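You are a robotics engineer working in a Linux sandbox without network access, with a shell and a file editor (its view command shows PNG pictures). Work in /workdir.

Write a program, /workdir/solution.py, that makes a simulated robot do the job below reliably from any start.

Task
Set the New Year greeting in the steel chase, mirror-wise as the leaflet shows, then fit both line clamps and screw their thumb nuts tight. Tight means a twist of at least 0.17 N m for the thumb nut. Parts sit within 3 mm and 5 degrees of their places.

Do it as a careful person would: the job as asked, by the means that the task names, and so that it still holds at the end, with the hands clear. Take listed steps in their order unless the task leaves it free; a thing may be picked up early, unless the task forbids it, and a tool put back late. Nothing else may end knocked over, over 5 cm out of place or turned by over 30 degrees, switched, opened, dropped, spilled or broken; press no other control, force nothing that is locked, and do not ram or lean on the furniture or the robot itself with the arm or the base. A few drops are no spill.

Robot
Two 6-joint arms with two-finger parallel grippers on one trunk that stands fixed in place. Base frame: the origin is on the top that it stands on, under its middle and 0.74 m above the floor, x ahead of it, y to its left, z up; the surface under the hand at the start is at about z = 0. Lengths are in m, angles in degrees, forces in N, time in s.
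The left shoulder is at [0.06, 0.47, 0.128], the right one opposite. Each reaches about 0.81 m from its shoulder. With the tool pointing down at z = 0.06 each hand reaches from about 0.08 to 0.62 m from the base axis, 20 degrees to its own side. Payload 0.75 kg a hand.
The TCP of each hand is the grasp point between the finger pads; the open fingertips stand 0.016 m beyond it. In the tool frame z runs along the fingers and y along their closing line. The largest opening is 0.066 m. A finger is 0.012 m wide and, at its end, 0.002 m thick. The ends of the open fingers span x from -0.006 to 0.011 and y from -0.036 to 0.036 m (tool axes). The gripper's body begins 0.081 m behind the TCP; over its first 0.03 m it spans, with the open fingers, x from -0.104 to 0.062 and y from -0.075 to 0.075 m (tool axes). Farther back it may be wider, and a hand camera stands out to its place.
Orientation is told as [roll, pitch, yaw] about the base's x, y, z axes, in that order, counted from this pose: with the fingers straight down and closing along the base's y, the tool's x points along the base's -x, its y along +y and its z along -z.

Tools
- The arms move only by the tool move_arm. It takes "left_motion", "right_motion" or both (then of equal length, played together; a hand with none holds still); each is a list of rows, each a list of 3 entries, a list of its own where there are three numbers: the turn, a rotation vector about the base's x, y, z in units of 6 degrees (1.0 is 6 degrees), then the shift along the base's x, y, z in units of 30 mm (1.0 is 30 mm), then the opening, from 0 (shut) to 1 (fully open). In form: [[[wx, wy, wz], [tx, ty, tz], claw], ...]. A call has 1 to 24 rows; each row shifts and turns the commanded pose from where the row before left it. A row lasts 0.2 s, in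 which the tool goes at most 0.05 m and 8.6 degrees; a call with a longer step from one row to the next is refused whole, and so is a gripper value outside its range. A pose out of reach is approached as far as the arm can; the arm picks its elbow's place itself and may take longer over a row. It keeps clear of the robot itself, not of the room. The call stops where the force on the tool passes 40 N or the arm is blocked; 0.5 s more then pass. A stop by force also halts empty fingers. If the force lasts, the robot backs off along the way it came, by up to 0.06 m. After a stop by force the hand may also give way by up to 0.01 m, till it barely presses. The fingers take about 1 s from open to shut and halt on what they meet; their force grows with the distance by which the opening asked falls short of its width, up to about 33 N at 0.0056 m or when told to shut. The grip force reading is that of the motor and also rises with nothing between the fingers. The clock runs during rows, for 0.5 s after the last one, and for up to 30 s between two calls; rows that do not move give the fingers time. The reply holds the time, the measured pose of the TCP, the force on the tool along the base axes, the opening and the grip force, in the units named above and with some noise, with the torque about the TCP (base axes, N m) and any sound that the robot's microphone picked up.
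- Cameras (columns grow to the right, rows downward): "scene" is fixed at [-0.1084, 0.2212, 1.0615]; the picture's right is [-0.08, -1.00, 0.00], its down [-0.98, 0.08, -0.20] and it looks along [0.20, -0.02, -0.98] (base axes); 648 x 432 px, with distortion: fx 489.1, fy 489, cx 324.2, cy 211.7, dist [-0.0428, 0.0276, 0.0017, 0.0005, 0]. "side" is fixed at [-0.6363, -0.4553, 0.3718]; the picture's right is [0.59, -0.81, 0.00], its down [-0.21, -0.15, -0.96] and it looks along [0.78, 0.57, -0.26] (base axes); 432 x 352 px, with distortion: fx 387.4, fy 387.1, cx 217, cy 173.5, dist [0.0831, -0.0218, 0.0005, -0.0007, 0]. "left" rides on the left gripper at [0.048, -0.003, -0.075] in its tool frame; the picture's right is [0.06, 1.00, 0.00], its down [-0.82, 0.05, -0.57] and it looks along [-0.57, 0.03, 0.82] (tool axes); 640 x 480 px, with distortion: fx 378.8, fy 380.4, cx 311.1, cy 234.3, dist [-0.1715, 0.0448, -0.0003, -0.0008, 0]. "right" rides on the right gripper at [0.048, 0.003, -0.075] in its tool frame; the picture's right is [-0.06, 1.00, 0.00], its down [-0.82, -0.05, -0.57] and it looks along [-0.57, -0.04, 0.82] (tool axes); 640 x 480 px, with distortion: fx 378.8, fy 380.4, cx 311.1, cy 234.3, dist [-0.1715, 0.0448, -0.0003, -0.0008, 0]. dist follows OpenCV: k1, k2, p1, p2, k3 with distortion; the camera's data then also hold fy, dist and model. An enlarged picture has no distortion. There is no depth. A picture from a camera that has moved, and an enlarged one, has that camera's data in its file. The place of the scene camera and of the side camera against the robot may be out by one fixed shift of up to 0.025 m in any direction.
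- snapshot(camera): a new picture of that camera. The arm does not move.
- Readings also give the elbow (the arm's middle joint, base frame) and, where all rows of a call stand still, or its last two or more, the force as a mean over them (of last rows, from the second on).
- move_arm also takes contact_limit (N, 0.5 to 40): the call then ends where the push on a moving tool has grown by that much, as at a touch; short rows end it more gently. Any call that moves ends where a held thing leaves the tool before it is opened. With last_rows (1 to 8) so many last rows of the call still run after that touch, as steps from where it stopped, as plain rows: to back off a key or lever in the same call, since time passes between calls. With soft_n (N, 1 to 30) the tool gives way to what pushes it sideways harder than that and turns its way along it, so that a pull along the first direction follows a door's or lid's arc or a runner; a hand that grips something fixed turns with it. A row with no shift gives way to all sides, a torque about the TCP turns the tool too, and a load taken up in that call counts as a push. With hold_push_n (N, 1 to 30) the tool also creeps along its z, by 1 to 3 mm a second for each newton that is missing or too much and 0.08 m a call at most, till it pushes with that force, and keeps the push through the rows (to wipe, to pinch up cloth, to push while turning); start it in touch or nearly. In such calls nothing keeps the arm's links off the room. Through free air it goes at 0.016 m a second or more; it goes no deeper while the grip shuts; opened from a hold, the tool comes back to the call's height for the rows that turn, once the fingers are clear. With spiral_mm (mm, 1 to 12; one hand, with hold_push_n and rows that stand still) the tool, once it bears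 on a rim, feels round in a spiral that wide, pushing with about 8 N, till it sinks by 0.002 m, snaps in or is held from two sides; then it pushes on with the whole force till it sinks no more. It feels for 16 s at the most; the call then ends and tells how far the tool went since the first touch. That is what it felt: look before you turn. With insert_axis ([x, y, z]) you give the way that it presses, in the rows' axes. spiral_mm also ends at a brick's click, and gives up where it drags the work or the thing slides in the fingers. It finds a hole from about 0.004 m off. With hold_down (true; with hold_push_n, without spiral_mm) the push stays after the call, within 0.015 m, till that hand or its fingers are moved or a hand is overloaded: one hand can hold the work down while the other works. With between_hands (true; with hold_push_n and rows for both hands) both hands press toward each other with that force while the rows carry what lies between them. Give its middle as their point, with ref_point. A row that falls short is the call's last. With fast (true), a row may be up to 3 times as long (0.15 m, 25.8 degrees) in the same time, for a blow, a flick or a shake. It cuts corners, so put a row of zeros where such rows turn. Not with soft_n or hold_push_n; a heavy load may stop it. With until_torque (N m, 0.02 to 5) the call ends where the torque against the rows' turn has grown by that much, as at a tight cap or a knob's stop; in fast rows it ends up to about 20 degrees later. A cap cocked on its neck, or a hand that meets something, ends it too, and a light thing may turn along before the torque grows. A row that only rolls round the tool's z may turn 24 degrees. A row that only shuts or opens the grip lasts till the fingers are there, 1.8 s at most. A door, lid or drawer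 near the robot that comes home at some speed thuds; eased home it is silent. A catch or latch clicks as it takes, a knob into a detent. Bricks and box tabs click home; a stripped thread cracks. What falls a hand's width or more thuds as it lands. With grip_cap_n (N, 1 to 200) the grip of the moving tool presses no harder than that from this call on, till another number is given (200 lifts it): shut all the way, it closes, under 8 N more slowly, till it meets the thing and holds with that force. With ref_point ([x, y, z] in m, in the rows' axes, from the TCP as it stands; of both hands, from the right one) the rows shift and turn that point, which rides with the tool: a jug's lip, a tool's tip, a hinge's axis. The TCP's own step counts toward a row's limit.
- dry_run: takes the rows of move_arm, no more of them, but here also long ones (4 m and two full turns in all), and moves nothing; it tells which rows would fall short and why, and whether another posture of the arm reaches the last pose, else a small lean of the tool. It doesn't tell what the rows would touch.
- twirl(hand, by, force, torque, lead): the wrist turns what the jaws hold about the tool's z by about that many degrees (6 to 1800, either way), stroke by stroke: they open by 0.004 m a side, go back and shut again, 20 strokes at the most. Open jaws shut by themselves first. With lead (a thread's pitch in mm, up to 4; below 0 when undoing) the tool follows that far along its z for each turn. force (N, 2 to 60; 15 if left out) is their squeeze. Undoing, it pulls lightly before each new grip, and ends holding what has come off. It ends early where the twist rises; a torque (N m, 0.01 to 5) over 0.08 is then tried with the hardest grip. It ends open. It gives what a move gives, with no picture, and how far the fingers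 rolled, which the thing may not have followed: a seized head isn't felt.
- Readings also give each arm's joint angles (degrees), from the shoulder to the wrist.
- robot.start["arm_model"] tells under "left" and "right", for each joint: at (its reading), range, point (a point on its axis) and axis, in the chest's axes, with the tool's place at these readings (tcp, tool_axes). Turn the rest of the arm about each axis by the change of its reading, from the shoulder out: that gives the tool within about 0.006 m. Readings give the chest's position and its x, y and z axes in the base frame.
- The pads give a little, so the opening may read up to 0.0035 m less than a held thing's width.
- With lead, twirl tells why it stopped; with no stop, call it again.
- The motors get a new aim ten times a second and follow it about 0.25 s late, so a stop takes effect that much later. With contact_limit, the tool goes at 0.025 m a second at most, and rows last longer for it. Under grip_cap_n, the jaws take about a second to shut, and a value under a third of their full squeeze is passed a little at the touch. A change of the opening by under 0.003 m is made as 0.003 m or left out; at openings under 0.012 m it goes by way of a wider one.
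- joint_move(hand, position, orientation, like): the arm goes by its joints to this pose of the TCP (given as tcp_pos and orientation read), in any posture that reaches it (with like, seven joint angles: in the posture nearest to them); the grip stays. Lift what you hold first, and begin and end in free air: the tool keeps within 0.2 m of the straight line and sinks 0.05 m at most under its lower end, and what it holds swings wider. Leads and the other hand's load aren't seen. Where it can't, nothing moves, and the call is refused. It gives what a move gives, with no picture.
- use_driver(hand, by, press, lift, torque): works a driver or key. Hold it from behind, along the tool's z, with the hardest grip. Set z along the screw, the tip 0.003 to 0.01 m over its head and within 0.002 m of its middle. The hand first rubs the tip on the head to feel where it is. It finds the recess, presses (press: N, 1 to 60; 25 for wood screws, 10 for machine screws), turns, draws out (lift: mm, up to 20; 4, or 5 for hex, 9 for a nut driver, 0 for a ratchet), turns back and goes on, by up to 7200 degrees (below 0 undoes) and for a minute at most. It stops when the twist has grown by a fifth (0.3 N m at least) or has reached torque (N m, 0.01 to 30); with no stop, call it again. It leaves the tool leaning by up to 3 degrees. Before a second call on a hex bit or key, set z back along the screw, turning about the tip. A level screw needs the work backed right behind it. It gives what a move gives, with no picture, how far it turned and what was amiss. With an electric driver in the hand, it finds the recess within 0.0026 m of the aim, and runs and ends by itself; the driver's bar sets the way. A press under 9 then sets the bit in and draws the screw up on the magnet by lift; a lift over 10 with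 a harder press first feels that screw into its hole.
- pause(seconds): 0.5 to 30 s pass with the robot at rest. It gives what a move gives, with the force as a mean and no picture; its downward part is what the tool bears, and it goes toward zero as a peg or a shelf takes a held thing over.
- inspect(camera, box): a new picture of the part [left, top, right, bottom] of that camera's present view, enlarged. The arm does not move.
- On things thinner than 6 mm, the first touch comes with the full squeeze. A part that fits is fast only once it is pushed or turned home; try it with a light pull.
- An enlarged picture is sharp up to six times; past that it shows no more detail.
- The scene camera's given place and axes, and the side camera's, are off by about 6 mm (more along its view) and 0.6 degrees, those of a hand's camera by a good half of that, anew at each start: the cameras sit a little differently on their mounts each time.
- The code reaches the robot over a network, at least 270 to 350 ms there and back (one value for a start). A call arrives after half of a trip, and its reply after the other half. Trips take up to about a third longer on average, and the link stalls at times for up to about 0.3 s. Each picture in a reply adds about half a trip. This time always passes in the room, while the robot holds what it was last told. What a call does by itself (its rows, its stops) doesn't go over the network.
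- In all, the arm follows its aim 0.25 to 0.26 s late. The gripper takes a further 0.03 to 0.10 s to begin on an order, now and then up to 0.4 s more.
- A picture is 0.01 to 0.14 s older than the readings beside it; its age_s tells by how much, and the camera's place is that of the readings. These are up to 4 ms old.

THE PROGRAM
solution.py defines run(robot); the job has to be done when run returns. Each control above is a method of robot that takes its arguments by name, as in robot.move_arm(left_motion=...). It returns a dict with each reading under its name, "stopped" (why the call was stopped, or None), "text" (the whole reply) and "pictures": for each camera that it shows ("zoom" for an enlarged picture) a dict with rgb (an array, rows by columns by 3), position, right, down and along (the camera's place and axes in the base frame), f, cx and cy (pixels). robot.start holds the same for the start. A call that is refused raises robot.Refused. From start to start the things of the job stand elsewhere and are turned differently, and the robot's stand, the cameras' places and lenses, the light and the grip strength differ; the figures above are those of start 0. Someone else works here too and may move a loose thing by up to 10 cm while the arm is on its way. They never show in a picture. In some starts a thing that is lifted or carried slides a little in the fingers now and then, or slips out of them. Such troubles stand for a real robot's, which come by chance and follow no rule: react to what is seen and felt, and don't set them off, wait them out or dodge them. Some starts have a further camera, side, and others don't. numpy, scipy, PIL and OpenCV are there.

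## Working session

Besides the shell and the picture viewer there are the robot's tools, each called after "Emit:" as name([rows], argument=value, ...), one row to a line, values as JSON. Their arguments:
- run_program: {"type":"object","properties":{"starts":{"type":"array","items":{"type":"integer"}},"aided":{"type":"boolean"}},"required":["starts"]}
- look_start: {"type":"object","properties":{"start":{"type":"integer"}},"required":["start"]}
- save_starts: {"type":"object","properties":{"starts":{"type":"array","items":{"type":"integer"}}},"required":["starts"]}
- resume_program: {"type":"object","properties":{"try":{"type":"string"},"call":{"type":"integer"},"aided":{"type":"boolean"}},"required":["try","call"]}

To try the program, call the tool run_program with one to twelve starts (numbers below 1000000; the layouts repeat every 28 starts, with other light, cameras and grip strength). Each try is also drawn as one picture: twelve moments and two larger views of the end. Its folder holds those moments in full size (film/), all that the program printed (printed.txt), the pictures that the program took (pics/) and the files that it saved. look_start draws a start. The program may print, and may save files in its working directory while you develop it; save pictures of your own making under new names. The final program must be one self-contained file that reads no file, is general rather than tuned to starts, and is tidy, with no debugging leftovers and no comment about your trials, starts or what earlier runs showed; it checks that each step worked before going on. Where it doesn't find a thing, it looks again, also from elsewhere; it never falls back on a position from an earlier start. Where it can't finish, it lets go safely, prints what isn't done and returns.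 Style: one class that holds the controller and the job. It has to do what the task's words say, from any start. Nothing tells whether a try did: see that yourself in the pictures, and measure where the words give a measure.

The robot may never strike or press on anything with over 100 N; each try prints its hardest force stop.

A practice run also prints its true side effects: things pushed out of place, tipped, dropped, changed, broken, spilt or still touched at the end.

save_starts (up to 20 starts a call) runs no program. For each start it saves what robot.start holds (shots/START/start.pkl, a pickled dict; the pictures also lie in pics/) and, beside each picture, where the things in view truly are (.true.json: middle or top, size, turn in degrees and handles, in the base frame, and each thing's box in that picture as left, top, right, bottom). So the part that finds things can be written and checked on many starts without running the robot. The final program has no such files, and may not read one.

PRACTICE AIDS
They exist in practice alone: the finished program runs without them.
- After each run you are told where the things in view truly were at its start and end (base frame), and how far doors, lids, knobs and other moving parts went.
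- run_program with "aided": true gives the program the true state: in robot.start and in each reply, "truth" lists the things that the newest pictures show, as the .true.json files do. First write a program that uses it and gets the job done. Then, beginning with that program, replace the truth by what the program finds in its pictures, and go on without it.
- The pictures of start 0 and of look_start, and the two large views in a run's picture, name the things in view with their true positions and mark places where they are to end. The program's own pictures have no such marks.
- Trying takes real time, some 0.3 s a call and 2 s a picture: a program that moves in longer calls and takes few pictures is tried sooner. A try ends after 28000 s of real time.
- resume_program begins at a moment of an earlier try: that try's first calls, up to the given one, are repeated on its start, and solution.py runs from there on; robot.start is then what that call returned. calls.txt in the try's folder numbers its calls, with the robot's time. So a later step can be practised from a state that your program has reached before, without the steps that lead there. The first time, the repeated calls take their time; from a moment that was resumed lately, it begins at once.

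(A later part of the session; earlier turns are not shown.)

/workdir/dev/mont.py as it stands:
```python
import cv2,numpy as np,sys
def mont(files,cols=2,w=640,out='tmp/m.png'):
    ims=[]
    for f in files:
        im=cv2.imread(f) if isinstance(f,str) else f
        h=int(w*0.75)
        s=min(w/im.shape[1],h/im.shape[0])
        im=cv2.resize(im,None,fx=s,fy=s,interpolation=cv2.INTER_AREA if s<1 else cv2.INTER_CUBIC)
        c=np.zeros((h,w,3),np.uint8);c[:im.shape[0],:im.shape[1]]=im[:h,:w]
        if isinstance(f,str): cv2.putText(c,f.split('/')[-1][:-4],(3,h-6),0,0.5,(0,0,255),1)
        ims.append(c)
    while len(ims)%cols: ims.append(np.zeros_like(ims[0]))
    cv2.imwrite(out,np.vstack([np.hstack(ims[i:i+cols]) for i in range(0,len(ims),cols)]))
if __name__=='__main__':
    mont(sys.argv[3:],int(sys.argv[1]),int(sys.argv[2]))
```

```bash
cd /workdir && grep -v "track.*OK" runs/009_start0/notes.txt | cut -c1-330 | grep -v "offset\|at grip\|gripped"; P=runs/009_start20/pics; python3 dev/mont.py 3 640 $P/014_left.png $P/017_left.png $P/021_left.png $P/028_left.png $P/043_left.png $P/085_left.png $P/116_left.png $P/120_left.png $P/125_left.png
```

```text
[5 8s] fingers True [ 53.14  -2.24 -77.14]
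[11 16s] chase [ 195.14   19.85    0.     -0.     -0.   -102.45]
[23 33s] above pose [39.93 20.36 17.81 -0.23  0.6  -0.18] err [-0.23  0.6  -0.18] [-0.91 -0.55 -1.23] F [-11.64  -7.29  -0.7 ] op 16.8 33.1
[24 33s] above seen pose [40.21 20.67 18.12 -0.23  0.6  -0.16] err [-0.23  0.61 -0.12] [-1.32  0.11 -0.91] F [-11.64  -7.28  -0.7 ] op 16.8 33.1
[25 35s] straight pose [44.95 24.05 14.9   0.61 -0.74 -0.11] err [ 0.61 -0.74 -0.11] [3.53 2.78 7.94] F [ 6.32  2.98 14.8 ] op 16.8 33.3
[26 35s]   track space held FAIL share 0.47 shown 0.48 surp 0.3 [-0.01  0.   -0.07  0.02  0.21 -0.01]
[26 35s] seen pose [45.06 24.03 15.08  0.62 -0.74 -0.09] err [ 0.62 -0.75  0.  ] [3.6  2.82 8.13] F [ 6.32  2.97 14.8 ] op 16.8 33.3
[27 44s] STOP move_arm stopped in row 3 (left hand): it sank and bears again, or is held from two sides; the commanded pose is now the measured one
[27 44s] time_s: 44.1
left_tcp_pos: [0.2049, -0.0277, 0.0331]
left_orientation: [-0.5, -1.6, -103.1]
left_ft_force: [-0.2, -1.3, 4.6]
left_mean force: [1.06, -0.88, 10.54]
left_ft_torque: [0.28, 0.06, -0.05]
left_opening: 0.0168
left_grip_force: 32.7
left_joint angles: [73.3, 37.6, 0.0, 71.2, 1.3, 70.1, -30.3]
left_elbow: [0.1261, 0.2489, 0.3287]
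right_tcp_pos: [0.3298, -0.4402, 0.1534]
right_orientation: [-0.2, 1.5, -0.2]
right_ft_force: [3.2, 0.4, 1.5]
right_mean force: [7.72, 1.45, 1.96]
right_ft_torque: [0.03, 0.17, -0.03]
right_opening: 0.066
right_grip_force: 0.1
right_joint angles: [6.3, -13.5, 0.0, 119.1, 0.0, 75.9, 6.4]
right_elbow: [0.0479, -0.471, 0.4337]
left joints allow a turn about the tool's z of: [140.0, -200.0]
the left tool went since the first touch: [-0.0029, 0.0035, -0.0081]
chest position: [0.0001, 0.0, 0.128]
chest axes: [[1.0, 0.0, 0.0001], [0.0, 1.0, 0.0], [-0.0001, 0.0, 1.0]]
stopped in row 3 (left hand): it sank and bears again, or is held from two sides; the commanded pose is now the measured one
[27 44s] spiral pose [42.81 20.88  7.31  1.09 -1.19  0.13] err [ 1.09 -1.2   0.23] [ 1.16 -0.52  0.38] F [1.31 0.07 4.6 ] op 16.8 32.7
[28 44s]   track space held FAIL share 0.25 shown 0.48 surp 0.5 [-0.02 -0.   -0.05 -0.04  0.26  0.02]
[28 44s] seen pose [42.72 20.87  7.02  1.08 -1.17  0.14] err [ 1.07 -1.18  0.25] [ 1.06 -0.61  0.08] F [1.31 0.07 4.6 ] op 16.8 32.7
[29 46s] slid pose [46.35 21.33 10.79  1.18 -1.48  0.07] err [ 0.1  -0.3  -0.08] [3.49 0.41 3.79] F [-16.56  -8.7   -0.6 ] op 16.8 32.6
[30 46s]   track space held FAIL share 0.42 shown 0.46 surp 0.5 [-0.01  0.   -0.02  0.05  0.15 -0.02]
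[30 46s] seen pose [46.3  21.34 10.91  1.16 -1.45  0.09] err [ 0.08 -0.28 -0.05] [3.45 0.4  3.91] F [-16.56  -8.7   -0.6 ] op 16.8 32.6
[35 52s] PLACED space [45.02 21.46  9.3   1.01 -0.98 -0.06] chase [ 194.76   18.56    0.07   -0.01    0.   -101.92]
[47 69s] above pose [27.82 21.41 21.29  0.35 -0.29  0.07] err [ 0.35 -0.29  0.07] [1.05 0.24 2.31] F [1.77 1.8  3.4 ] op 16.8 33.1
[48 69s] above seen pose [27.99 21.37 21.55  0.36 -0.3   0.05] err [ 0.36 -0.31  0.08] [1.22 0.2  2.57] F [1.77 1.8  3.4 ] op 16.8 33.1
[49 72s] rim pose [27.39 17.15 15.14 -2.86 -0.42 -0.29] err [ 0.14 -0.42 -0.28] [ 0.57 -1.94  4.18] F [-10.09  -4.99   8.2 ] op 16.8 32.9
[50 73s] drag pose [28.81 18.14 15.18 -2.87 -0.6  -0.4 ] err [ 0.13 -0.61 -0.38] [ 1.9  -4.45  5.23] F [-12.21  -8.5    9.7 ] op 16.8 32.5
[51 75s] down pose [30.01 19.64 15.17  0.01 -0.99 -0.3 ] err [ 0.01 -0.99 -0.3 ] [ 2.9  -1.88  8.24] F [ 4.57  2.09 17.7 ] op 17.0 33.5
[52 75s] seen pose [30.12 19.57 15.37  0.06 -0.98 -0.26] err [ 0.02 -0.99 -0.23] [ 3.07 -1.97  8.27] F [ 4.57  2.09 17.7 ] op 17.0 33.5
[53 81s] STOP move_arm stopped in row 3 (left hand): it sank and bears again, or is held from two sides; the commanded pose is now the measured one
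[53 81s] time_s: 80.7
left_tcp_pos: [0.2071, -0.0201, 0.0369]
left_orientation: [-0.7, -1.5, -103.4]
left_ft_force: [-0.1, -5.3, 5.4]
left_mean force: [-0.1, 1.16, 9.64]
left_ft_torque: [0.03, -0.07, 0.0]
left_opening: 0.017
left_grip_force: 33.0
left_joint angles: [72.8, 36.1, 0.0, 73.1, 1.4, 69.8, -31.2]
left_elbow: [0.1271, 0.2551, 0.3349]
right_tcp_pos: [0.3297, -0.4398, 0.1533]
right_orientation: [-0.2, 1.5, -0.1]
right_ft_force: [3.0, -0.9, 1.2]
right_mean force: [2.77, -0.37, 1.59]
right_ft_torque: [0.04, 0.17, 0.02]
right_opening: 0.066
right_grip_force: 0.0
right_joint angles: [6.4, -13.5, 0.0, 119.1, -0.1, 75.9, 6.5]
right_elbow: [0.0479, -0.471, 0.4337]
left joints allow a turn about the tool's z of: [140.0, -200.0]
the left tool went since the first touch: [0.0009, -0.0032, -0.0079]
chest position: [0.0001, 0.0, 0.128]
chest axes: [[1.0, 0.0, 0.0001], [0.0, 1.0, 0.0], [-0.0001, 0.0, 1.0]]
stopped in row 3 (left hand): it sank and bears again, or is held from two sides; the commanded pose is now the measured one
[53 81s] spiral pose [33.29 21.45  7.49  0.89 -0.44 -0.16] err [ 0.84 -0.45 -0.13] [ 6.49 -0.47  0.35] F [5.21 0.99 5.4 ] op 17.0 33.0
[54 81s] seen pose [33.01 21.57  7.65  0.9  -0.31 -0.16] err [ 0.83 -0.42 -0.19] [ 6.34 -0.35  0.31] F [5.21 1.   5.4 ] op 17.0 33.0
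[55 83s] slid pose [32.76 21.57  8.44  0.63  0.11 -0.04] err [-0.28  0.42  0.12] [-0.04  0.14  0.76] F [-19.26 -10.42  -1.4 ] op 17.0 33.3
[56 83s] seen pose [32.65 21.55  8.81  0.63  0.31 -0.03] err [-0.29  0.43  0.13] [-0.11  0.12  0.91] F [-19.26 -10.41  -1.4 ] op 17.0 33.3
[61 88s] PLACED H [32.33 21.08  7.67  0.68  0.46  0.43] chase [ 195.03   18.98    0.08   -0.01   -0.01 -101.99]
[73 106s] above pose [ 8.78 21.11 17.18 -0.22  0.3  -0.04] err [-0.22  0.3  -0.04] [-1.16  0.21 -1.84] F [2.42 1.12 4.  ] op 17.0 32.9
[74 106s] above seen pose [ 8.97 21.12 17.53 -0.2   0.27 -0.05] err [-0.2   0.27 -0.04] [-1.02  0.2  -1.49] F [2.42 1.12 4.  ] op 17.0 32.9
[75 108s] straight pose [10.32 21.08  7.48  0.07 -0.15 -0.11] err [ 0.07 -0.15 -0.11] [0.17 0.05 0.49] F [ 7.35  4.41 11.9 ] op 17.0 32.6
[76 108s] seen pose [10.37 21.24  7.73  0.02 -0.28 -0.04] err [ 0.06 -0.14 -0.09] [0.22 0.21 0.6 ] F [ 7.35  4.41 11.9 ] op 17.0 32.6
[77 110s] slid pose [13.51 21.44  7.73  0.13 -0.28 -0.03] err [ 0.13 -0.28 -0.03] [-2.7   0.37  0.25] F [-12.31  -5.57   5.2 ] op 17.0 33.7
[78 110s] seen pose [13.3  21.25  7.93  0.09 -0.1   0.01] err [ 0.1  -0.23  0.07] [-2.78  0.18  0.37] F [-12.32  -5.55   5.2 ] op 17.0 33.7
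[83 116s] PLACED A [14.04 21.21  7.77 -0.19 -0.07  0.15] chase [ 194.96   19.11    0.1    -0.01    0.   -101.85]
[95 134s] above pose [-6.86 21.1  18.39 -0.1   0.07 -0.12] err [-0.1   0.07 -0.12] [ 0.04  0.14 -0.61] F [2.   0.21 3.4 ] op 16.8 33.4
[96 134s] above seen pose [-6.88 21.15 18.62 -0.07  0.02 -0.06] err [-0.08  0.02 -0.06] [ 0.02  0.2  -0.37] F [2.   0.21 3.4 ] op 16.8 33.4
[97 136s] rim pose [-8.4  18.96 14.59 -2.8  -0.34 -0.  ] err [ 0.2  -0.34  0.01] [-1.71 -0.14  3.61] F [-11.55  -6.31   6.8 ] op 16.8 32.7
[98 137s] drag pose [-8.86 20.63 11.49 -2.99  0.07  0.11] err [0.01 0.07 0.11] [-1.97 -1.87  1.49] F [-9.29 -4.4  -0.1 ] op 16.8 33.0
[99 139s] down pose [-7.77 20.85  6.83 -0.39  0.21  0.09] err [-0.39  0.21  0.09] [-0.8  -0.46 -0.18] F [ 6.21  3.04 11.7 ] op 16.8 33.4
[100 139s] seen pose [-7.44 21.22  7.07 -0.37  0.25  0.02] err [-0.37  0.16  0.09] [-0.7  -0.15  0.36] F [ 6.21  3.03 11.7 ] op 16.8 33.4
[101 141s] slid pose [-5.   21.17  7.39  0.03  0.22  0.03] err [0.03 0.22 0.03] [-4.03  0.16 -0.12] F [-10.84  -5.33   4.2 ] op 16.8 33.3
[102 141s] seen pose [-4.8  21.13  7.15  0.03  0.    0.03] err [0.04 0.21 0.08] [-3.97  0.1  -0.29] F [-10.84  -5.33   4.2 ] op 16.8 33.3
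[107 147s] PLACED P [-4.35 21.28  7.09  0.05  0.16 -0.09] chase [ 194.9    19.18    0.12   -0.01    0.01 -101.78]
[119 163s] above pose [-24.91  22.74  19.26  -0.02   0.02   0.2 ] err [-0.02  0.02  0.2 ] [-0.31  1.77  0.26] F [3.02 0.22 3.9 ] op 16.8 33.1
[120 163s] above seen pose [-25.04  22.9   18.19   0.04   0.09   0.2 ] err [0.04 0.09 0.19] [-0.37  1.91 -0.81] F [3.02 0.22 3.9 ] op 16.8 33.1
[121 165s] straight pose [-24.88  22.54  14.1    0.31  -0.43   0.17] err [ 0.31 -0.43  0.17] [-0.49  1.4   7.12] F [ 3.26  2.   18.3 ] op 16.8 33.5
[122 165s]   track chase  FAIL share 0.59 shown 0.33 surp 3.5 [-0.06  0.14 -0.42  0.04  0.04 -0.03]
[122 165s] seen pose [-24.94  22.54  14.2    0.31  -0.31   0.17] err [ 0.31 -0.43  0.17] [-0.49  1.4   7.12] F [ 3.26  2.   18.3 ] op 16.8 33.5
[123 172s] STOP move_arm stopped in row 3 (left hand): it sank and bears again, or is held from two sides; the commanded pose is now the measured one
[123 172s] time_s: 171.9
left_tcp_pos: [0.2191, 0.0424, 0.0355]
left_orientation: [-0.8, -1.9, -103.3]
left_ft_force: [-1.2, 0.7, 3.2]
left_mean force: [1.44, -2.43, 10.97]
left_ft_torque: [-0.14, -0.13, 0.02]
left_opening: 0.0168
left_grip_force: 32.5
left_joint angles: [68.8, 26.1, 0.0, 91.0, 2.0, 61.9, -35.5]
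left_elbow: [0.1271, 0.297, 0.3708]
right_tcp_pos: [0.3296, -0.4398, 0.1533]
right_orientation: [-0.3, 1.5, -0.1]
right_ft_force: [2.3, -0.7, 1.4]
right_mean force: [2.33, -0.25, 1.35]
right_ft_torque: [0.03, 0.18, 0.01]
right_opening: 0.066
right_grip_force: 0.0
right_joint angles: [6.4, -13.5, 0.0, 119.1, -0.1, 75.9, 6.5]
right_elbow: [0.0479, -0.471, 0.4337]
left joints allow a turn about the tool's z of: [140.0, -210.0]
the left tool went since the first touch: [-0.0009, 0.005, -0.0081]
chest position: [0.0001, 0.0, 0.128]
chest axes: [[1.0, 0.0, 0.0001], [0.0, 1.0, 0.0], [-0.0001, 0.0, 1.0]]
stopped in row 3 (left hand): it sank and bears again, or is held from two sides; the commanded pose is now the measured one
[123 172s] spiral pose [-29.35  20.84   6.15   0.65  -0.92  -0.4 ] err [ 0.65 -1.05 -0.4 ] [-5.18 -0.48 -0.9 ] F [-0.44 -1.32  3.2 ] op 16.8 32.5
[124 172s] seen pose [-29.18  21.05   7.1    0.65  -0.87  -0.42] err [ 0.62 -1.06 -0.35] [-4.94 -0.29 -0.02] F [-0.44 -1.32  3.2 ] op 16.8 32.5
[125 174s] slid pose [-24.88  21.54  10.21   0.75  -1.09  -0.4 ] err [ 0.1  -0.21  0.02] [4.21 0.44 3.12] F [-10.41  -5.43  -1.1 ] op 16.8 33.3
[126 174s] seen pose [-24.93  21.45  10.32   0.77  -1.01  -0.42] err [ 0.09 -0.2   0.04] [4.22 0.34 3.15] F [-10.42  -5.42  -1.1 ] op 16.8 33.3
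[131 180s] PLACED Y [-25.17  21.02   8.69   0.92  -0.98  -0.15] chase [ 194.94   19.07    0.13   -0.01    0.01 -101.75][ WARN:0@0.011] global loadsave.cpp:275 findDecoder imread_('runs/009_start20/pics/014_left.png'): can't open/read file: check file path/integrity
Traceback (most recent call last):
  File "/workdir/dev/mont.py", line 15, in <module>
    mont(sys.argv[3:],int(sys.argv[1]),int(sys.argv[2]))
    ~~~~^^^^^^^^^^^^^^^^^^^^^^^^^^^^^^^^^^^^^^^^^^^^^^^^
  File "/workdir/dev/mont.py", line 7, in mont
    s=min(w/im.shape[1],h/im.shape[0])
            ^^^^^^^^
AttributeError: 'NoneType' object has no attribute 'shape'
```

View /workdir/tmp/m.png

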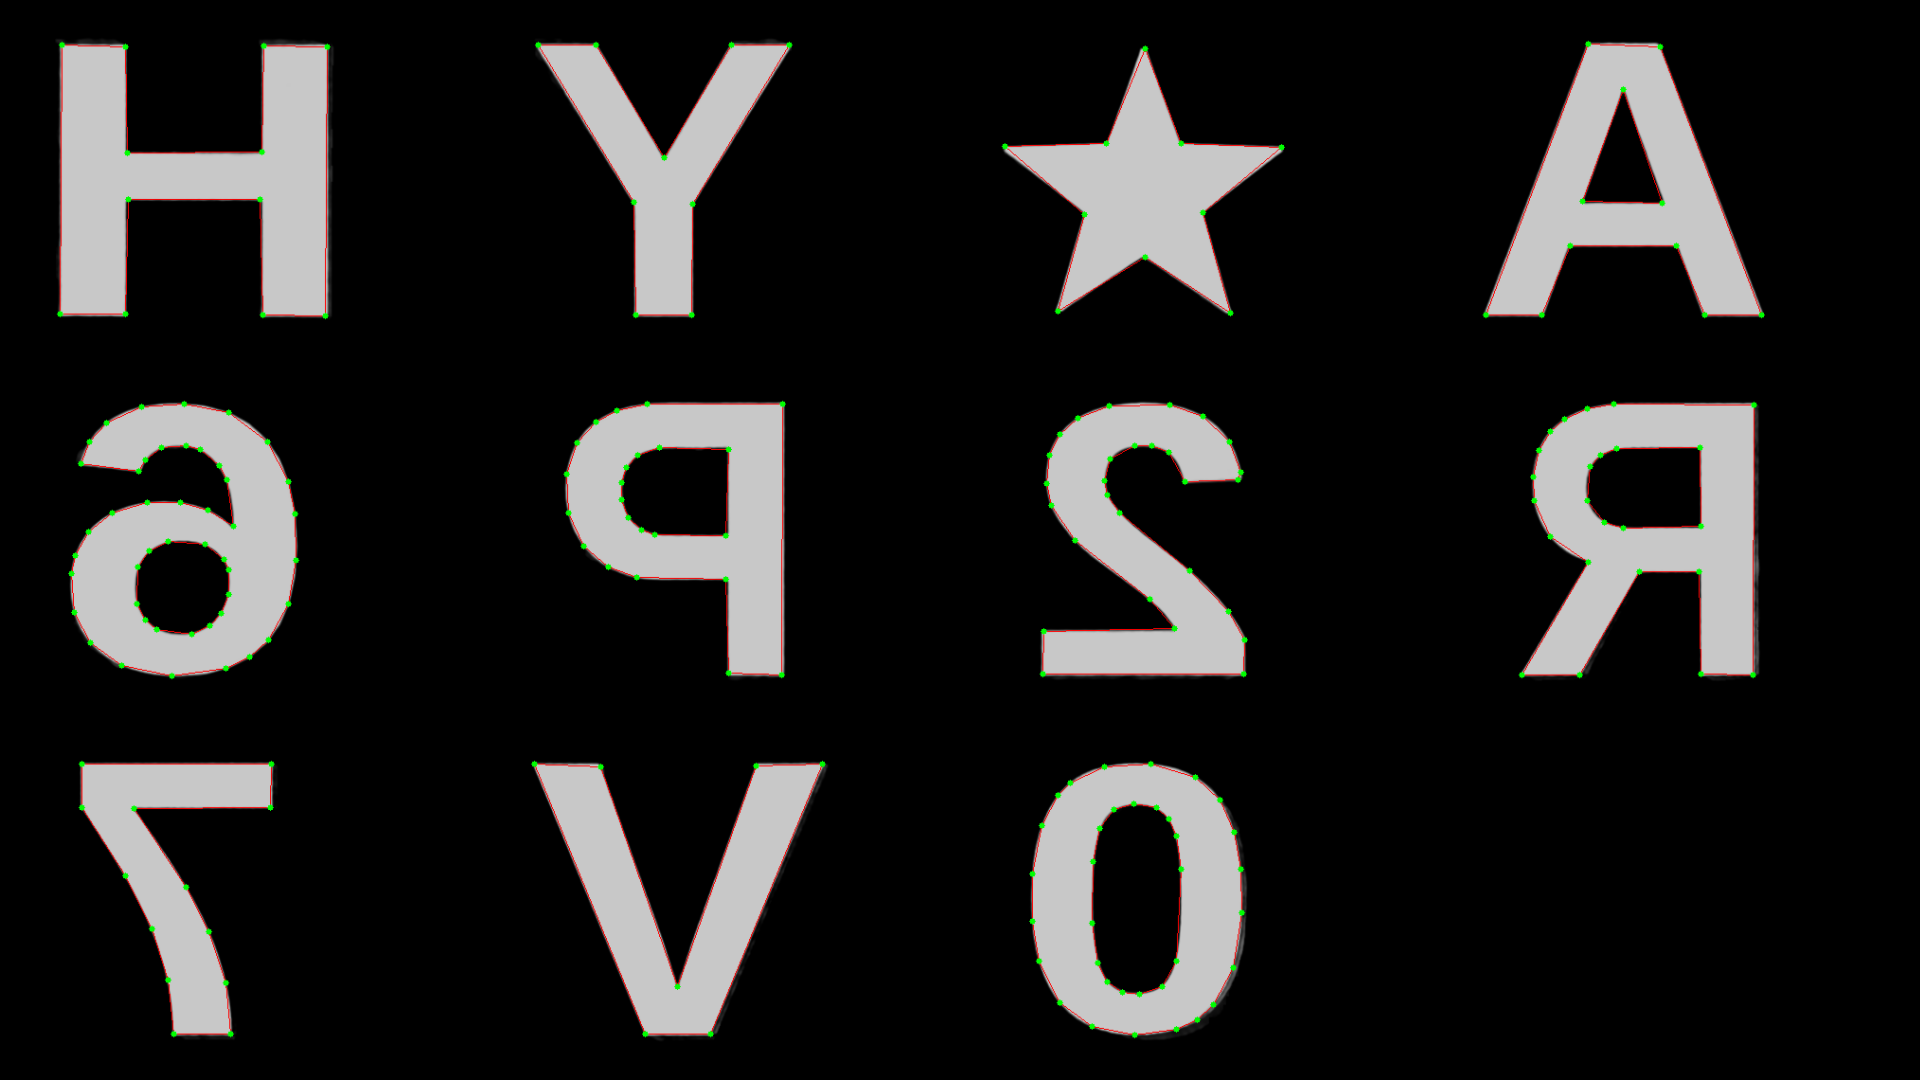

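```bash
cd /workdir && ls && ls runs dev src && cat src/a_head.py
```

```text
dev
pics
runs
shots
solution.py
src
start0
tmp
dev:
ba.py
ba2.py
base0.py
exp1.py
fake.py
fing.py
fing2.py
four.py
geo.py
glyph0.py
glyph1.py
glyph2.py
k1.py
k2.py
k3.py
k4.py
lay.py
mont.py
plot.py
sheet.py
tail.py
tray1.py

runs:
003_start1
004_start20
005_start0
006_start20
006_start4
007_start20
008_start0
008_start20
009_start0
009_start20

src:
a_head.py
b_core.py
"""Set "HAPPY 2027" mirror-wise in the chase, fit both line clamps and tighten their nuts.

Lengths are in millimetres and poses are 4x4 matrices. A thing's frame lies in the middle of its
foot, x along the line of type and y toward the head of the letter.

One Kalman filter holds the joint offsets of both arms, the seats of the hand cameras and the poses
of all things. It is fed by fitting known outlines to the edges in the hand cameras' pictures.
"""
from types import SimpleNamespace as Record

import cv2
import numpy as np
from scipy.linalg import block_diag
from scipy.spatial.transform import Rotation

# The two lines, each from the closed end of its slot; `way` is the side of that end along x.
LINES = (Record(y=21.0, way=1, kinds=("space", "H", "A", "P", "P", "Y", "space")),
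         Record(y=-21.0, way=-1, kinds=("star", "7", "2", "0", "2", "star")))
NUT_TORQUE = 0.17

CHASE_TOP, SLOT_FLOOR, SLOT_HALF, SLOT_END, SLOT_BACK = 15.0, 8.0, 9.5, 51.0, 97.0
STUD_X, STUD_TOP, PITCH = 86.0, 29.0, 1.0
FELT, TRAY_HALF = 7.0, (80.0, 100.0)
DEPTH, CLAMP_HOLE = 17.7, 12.3
SIZES = {"chase": (210.0, 92.0, CHASE_TOP), "space": (9.8, DEPTH, 19.0),
         "clamp": (45.5, DEPTH, 12.0), "nut": (24.6, 24.6, 8.0)}
WIDTHS = {"H": 17.0, "A": 17.5, "P": 14.3, "Y": 16.2, "star": 22.8, "2": 13.6, "0": 13.9,
          "7": 12.9, "6": 14.7, "R": 15.2, "V": 18.0}
SIZES.update({kind: (width, DEPTH, 23.0) for kind, width in WIDTHS.items()})

# Outlines of the raised, mirrored faces; the face lies to the left, and "/" begins a counter.
GLYPHS = {
    "H": "-7.1,7.2 -7.1,-7.2 -3.5,-7.2 -3.5,-1 3.5,-1 3.5,-7.2 7.1,-7.2 7.1,7.2 3.5,7.2 3.5,1.5 "
         "-3.5,1.5 -3.5,7.2",
    "A": "-1.9,7.2 -7.35,-7.2 -4.25,-7.2 -2.8,-3.5 2.8,-3.5 4.25,-7.2 7.35,-7.2 1.9,7.2 / "
         "0,4.9 2.1,-1.2 -2.1,-1.2",
    "P": "-4.3,6.2 -5.3,5.1 -5.8,3.4 -5.7,1.4 -4.9,-.4 -3.6,-1.5 -2,-2.1 2.75,-2.1 2.75,-7.2 "
         "5.75,-7.2 5.75,7.2 -1.5,7.2 -3.1,6.9 / "
         "2.75,4.8 2.75,.2 -1,.2 -2.2,.8 -2.8,2.1 -2.7,3.6 -2,4.4 -.8,4.8",
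    "Y": "-6.75,7.2 -1.55,-1.3 -1.55,-7.2 1.55,-7.2 1.55,-1.3 6.75,7.2 3.55,7.2 0,1.2 -3.55,7.2",
    "star": "-7.55,1.8 -3.15,-1.8 -4.7,-7.15 0,-4.05 4.7,-7.15 3.15,-1.8 7.55,1.8 1.95,2 0,7.2 "
            "-1.95,2",
    "2": "-3.4,6.5 -4.5,5.5 -5.1,4.2 -5,1.8 -3.7,-.1 .4,-3.2 1.7,-4.8 -5.35,-4.8 -5.35,-7.2 "
         "5.35,-7.2 5.35,-5.2 4.5,-3.7 2.4,-1.6 -1.2,1.4 -2.1,3 -1.7,4.2 -.4,4.9 1.3,4.6 2.2,3 "
         "5.25,3.1 4.7,5.1 3.2,6.6 1.3,7.2 -1.6,7.1",
    "0": "0,7.25 -2.6,6.75 -4.25,5.5 -5.2,3.5 -5.6,0 -5.2,-3.5 -4.15,-5.5 -2.5,-6.75 0,-7.25 "
         "2.5,-6.75 4.15,-5.5 5.2,-3.5 5.6,0 5.2,3.5 4.25,5.5 2.6,6.75 / "
         "0,5.1 1.3,4.7 2.05,3.4 2.35,0 2.05,-3.4 1.3,-4.6 0,-5 -1.3,-4.6 -2.05,-3.4 -2.35,0 "
         "-2.05,3.4 -1.3,4.7",
    "7": "-5.05,7.2 -5.05,4.9 -2.7,1.2 -1.3,-1.6 -.45,-4.2 -.15,-7.2 2.85,-7.2 2.6,-4.4 1.75,-1.7 "
         ".55,.6 -2.25,4.85 5.05,4.85 5.05,7.2",
    "6": "-2.2,7 -4.4,6 -5.4,4 -2.4,3.6 -1.2,4.9 .9,4.8 2.3,3.2 2.6,.7 -.2,2 -3.8,1.4 -5.7,-.8 "
         "-5.8,-3.8 -3.8,-6.4 -.6,-7.2 3.2,-6.4 5.5,-3.4 5.9,1.4 4.4,5.2 1.6,7 / "
         "-.8,-.1 1.5,-.4 2.4,-2.2 1.8,-4.2 0,-5 -2,-4.2 -2.5,-2",
    "R": "-3.9,6.4 -5.2,4.7 -5.5,2.1 -4.6,.2 -2.6,-1.2 -6.1,-7.2 -3.1,-7.2 .1,-1.7 3.25,-1.7 "
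         "3.25,-7.2 6.1,-7.2 6.1,7.2 -1.3,7.2 / -2.5,3.8 -1.1,4.8 3.25,4.8 3.25,.6 -1.3,.6 -2.7,2.1",
    "V": "-7.6,7.2 -1.75,-7.2 1.75,-7.2 7.6,7.2 4.1,7.2 0,-4.6 -4.1,7.2",
}

# What grows toward the inside of an outline, as a mix of red, green and blue; "any" has no sign.
COLOURS = {"light": (.58, .58, .58), "dark": (-.58, -.58, -.58), "red": (1, -.5, -.5),
           "steel": (-.5, -.5, 1), "blue": (-1, 0, 1), "green": (-1, 1, 0), "any": (0, 0, 0)}

# The gripper, in the tool frame. Finger edges: outer, tip, tip and back, for a shut +y finger.
FULL_OPENING, WRIST = 66.0, 200.0
TIP = np.array([3.5, 0.0, 15.3])
FINGER_EDGES = (((14.2, 15.7, -14), (8.7, 1.6, 15.5)), ((9.5, 0, 15.37), (-1, -.11, 15.2)),
                ((-1, -.11, 15.2), (-11.9, 2.96, -14)))
FINGER_COVER = ((11, -1, 17), (-2, -1, 17), (-26, 4, -40), (-15, 60, -45), (14, 75, -30),
                (17, 22, -22), (11, 3, 17))
DOWN = np.diag([-1.0, 1.0, -1.0, 1.0])
JOINTS = [0, 1, 3, 4, 5, 6]
DEGREE = np.pi / 180


def shift(x=0.0, y=0.0, z=0.0):
    pose = np.eye(4)
    pose[:3, 3] = x, y, z
    return pose


def step_pose(step):
    """The pose that a shift and a rotation vector stand for."""
    pose = shift(*step[:3])
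    pose[:3, :3] = cv2.Rodrigues(np.array(step[3:], float))[0]
    return pose


def pose_step(pose):
    return np.r_[pose[:3, 3], Rotation.from_matrix(pose[:3, :3]).as_rotvec()]


def turn(axis, degrees):
    return step_pose(np.eye(6)[3 + "xyz".index(axis)] * degrees * DEGREE)


def frame(axes, position):
    """A pose from three roughly square axes and a position."""
    left, _, right = np.linalg.svd(np.array(axes, float).T)
    pose = shift(*position)
    pose[:3, :3] = left @ right
    return pose


def invert(pose):
    return np.linalg.inv(pose)


def apply(pose, points):
    return np.asarray(points, float) @ pose[:3, :3].T + pose[:3, 3]


def adjoint(pose):
    axes = pose[:3, :3]
    return np.block([[axes, np.cross(pose[:3, 3], axes.T).T], [np.zeros((3, 3)), axes]])


def difference(pose, other):
    """The shift and the turn about base axes that lead from `other` to `pose`."""
    return np.r_[pose[:3, 3] - other[:3, 3], pose_step(pose @ invert(other))[3:]]


def displaced(pose, step):
    moved = step_pose(np.r_[0, 0, 0, step[3:]]) @ pose
    moved[:3, 3] = pose[:3, 3] + step[:3]
    return moved


def bearing(vector):
    return np.degrees(np.arctan2(vector[1], vector[0]))


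def wrap(degrees):
    return (degrees + 180) % 360 - 180


def spread(shifts, degrees):
    return np.r_[np.broadcast_to(shifts, 3), np.broadcast_to(degrees, 3) * DEGREE]


def rectangle(x0, x1, y0, y1):
    return np.array([(x0, y0), (x1, y0), (x1, y1), (x0, y1)], float)


def circle(x, radius):
    angles = np.arange(24) * np.pi / 12
    return np.c_[x + radius * np.cos(angles), radius * np.sin(angles)]


def box_corners(size):
    foot = rectangle(-size[0] / 2, size[0] / 2, -size[1] / 2, size[1] / 2)
    return np.r_[np.c_[foot, np.zeros(4)], np.c_[foot, np.full(4, size[2])]]


def outline(polygon, z, colour, spacing, weight=1.0, near=1.0):
    """Edge samples round a polygon: point, tangent, colour, weight, and weight on the near side."""
    samples = []
    for start, end in zip(polygon, np.roll(polygon, -1, 0)):
        length = np.linalg.norm(end - start)
        count = max(1, round(length / spacing))
        for part in (np.arange(count) + .5) / count:
            samples.append([*(start + part * (end - start)), z, *((end - start) / length), 0,
                            *COLOURS[colour], weight, weight * near])
    return samples


def make_shape(samples, size):
    samples = np.array(samples)
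    return Record(points=samples[:, :3], tangents=samples[:, 3:6], colours=samples[:, 6:9],
                  weights=samples[:, 9], near=samples[:, 10], size=np.array(size))


def shape_of(kind):
    """The edges by which a thing is known, all in the plane of its top."""
    width, depth, top = SIZES[kind]
    rim = rectangle(-width / 2, width / 2, -depth / 2, depth / 2)
    if kind == "chase":
        samples = outline(rim, top, "steel", 3)
        samples += outline(rectangle(-90, 90, -42.55, -36.5), top, "red", 3)
        for line in LINES:
            ends = sorted((line.way * SLOT_END, -line.way * SLOT_BACK))
            slot = rectangle(*ends, line.y - SLOT_HALF, line.y + SLOT_HALF)
            samples += outline(slot, top, "any", 3, .2)
    elif kind == "clamp":
        samples = outline(rim, top, "blue", 1.5, near=0) + outline(rim, top, "any", 3, .3)
        samples += outline(circle(CLAMP_HOLE, 3.7)[::-1], top, "light", 1, near=.4)
    elif kind == "nut":
        samples = outline(circle(0, width / 2 - .3), top, "any", 1.5, .5)
        samples += outline(circle(0, 3.3)[::-1], top, "light", 1, 1.5)
    elif kind == "space":
        samples = outline(rim - .15 * np.sign(rim), top, "any", 1)
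    else:
        samples = []
        for loop in GLYPHS[kind].split("/"):
            polygon = np.array([corner.split(",") for corner in loop.split()], float)
            samples += outline(polygon, top, "light", 1.2, near=.15)
        samples += outline(rim, top - 2.2, "any", 2, .3, near=.3)
    return make_shape(samples, SIZES[kind])


def finger_shape(opening):
    """The edges of both fingertips as the hand's camera sees them against the table."""
    samples = []
    for side in (-1, 1):
        for edge in FINGER_EDGES:
            start, end = (np.array(edge) + (0, opening / 2, 0)) * (1, side, 1)
            tangent = side * (end - start) / np.linalg.norm(end - start)
            samples += [[*(start + part * (end - start)), *tangent, *COLOURS["dark"], 1, 1]
                        for part in np.linspace(.12, .88, 10)]
    return make_shape(samples, (0, 0, 0))


def project(picture, points):
    """Pixels of points that are given in the camera's frame."""
    depth = np.maximum(points[..., 2], 1.0)
    x, y = points[..., 0] / depth, points[..., 1] / depth
    k1, k2, p1, p2, k3 = picture.dist
    r2 = np.minimum(x * x + y * y, 2.0)
    gain = 1 + r2 * (k1 + r2 * (k2 + r2 * k3))
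    return np.stack([x * gain + 2 * p1 * x * y + p2 * (r2 + 2 * x * x),
                     y * gain + p1 * (r2 + 2 * y * y) + 2 * p2 * x * y], -1) * picture.focal + picture.centre


def sample(image, pixels, outside=None):
    grid = pixels.reshape(len(pixels), -1, 2).astype(np.float32)
    border = cv2.BORDER_REPLICATE if outside is None else cv2.BORDER_CONSTANT
    values = cv2.remap(image, grid, None, cv2.INTER_LINEAR, borderMode=border, borderValue=outside or 0)
    return values.reshape(pixels.shape[:-1] + image.shape[2:])


def cover(mask, pixels):
    cv2.fillPoly(mask, [np.round(np.clip(pixels, -3000, 3000)).astype(np.int32)], 0)
```

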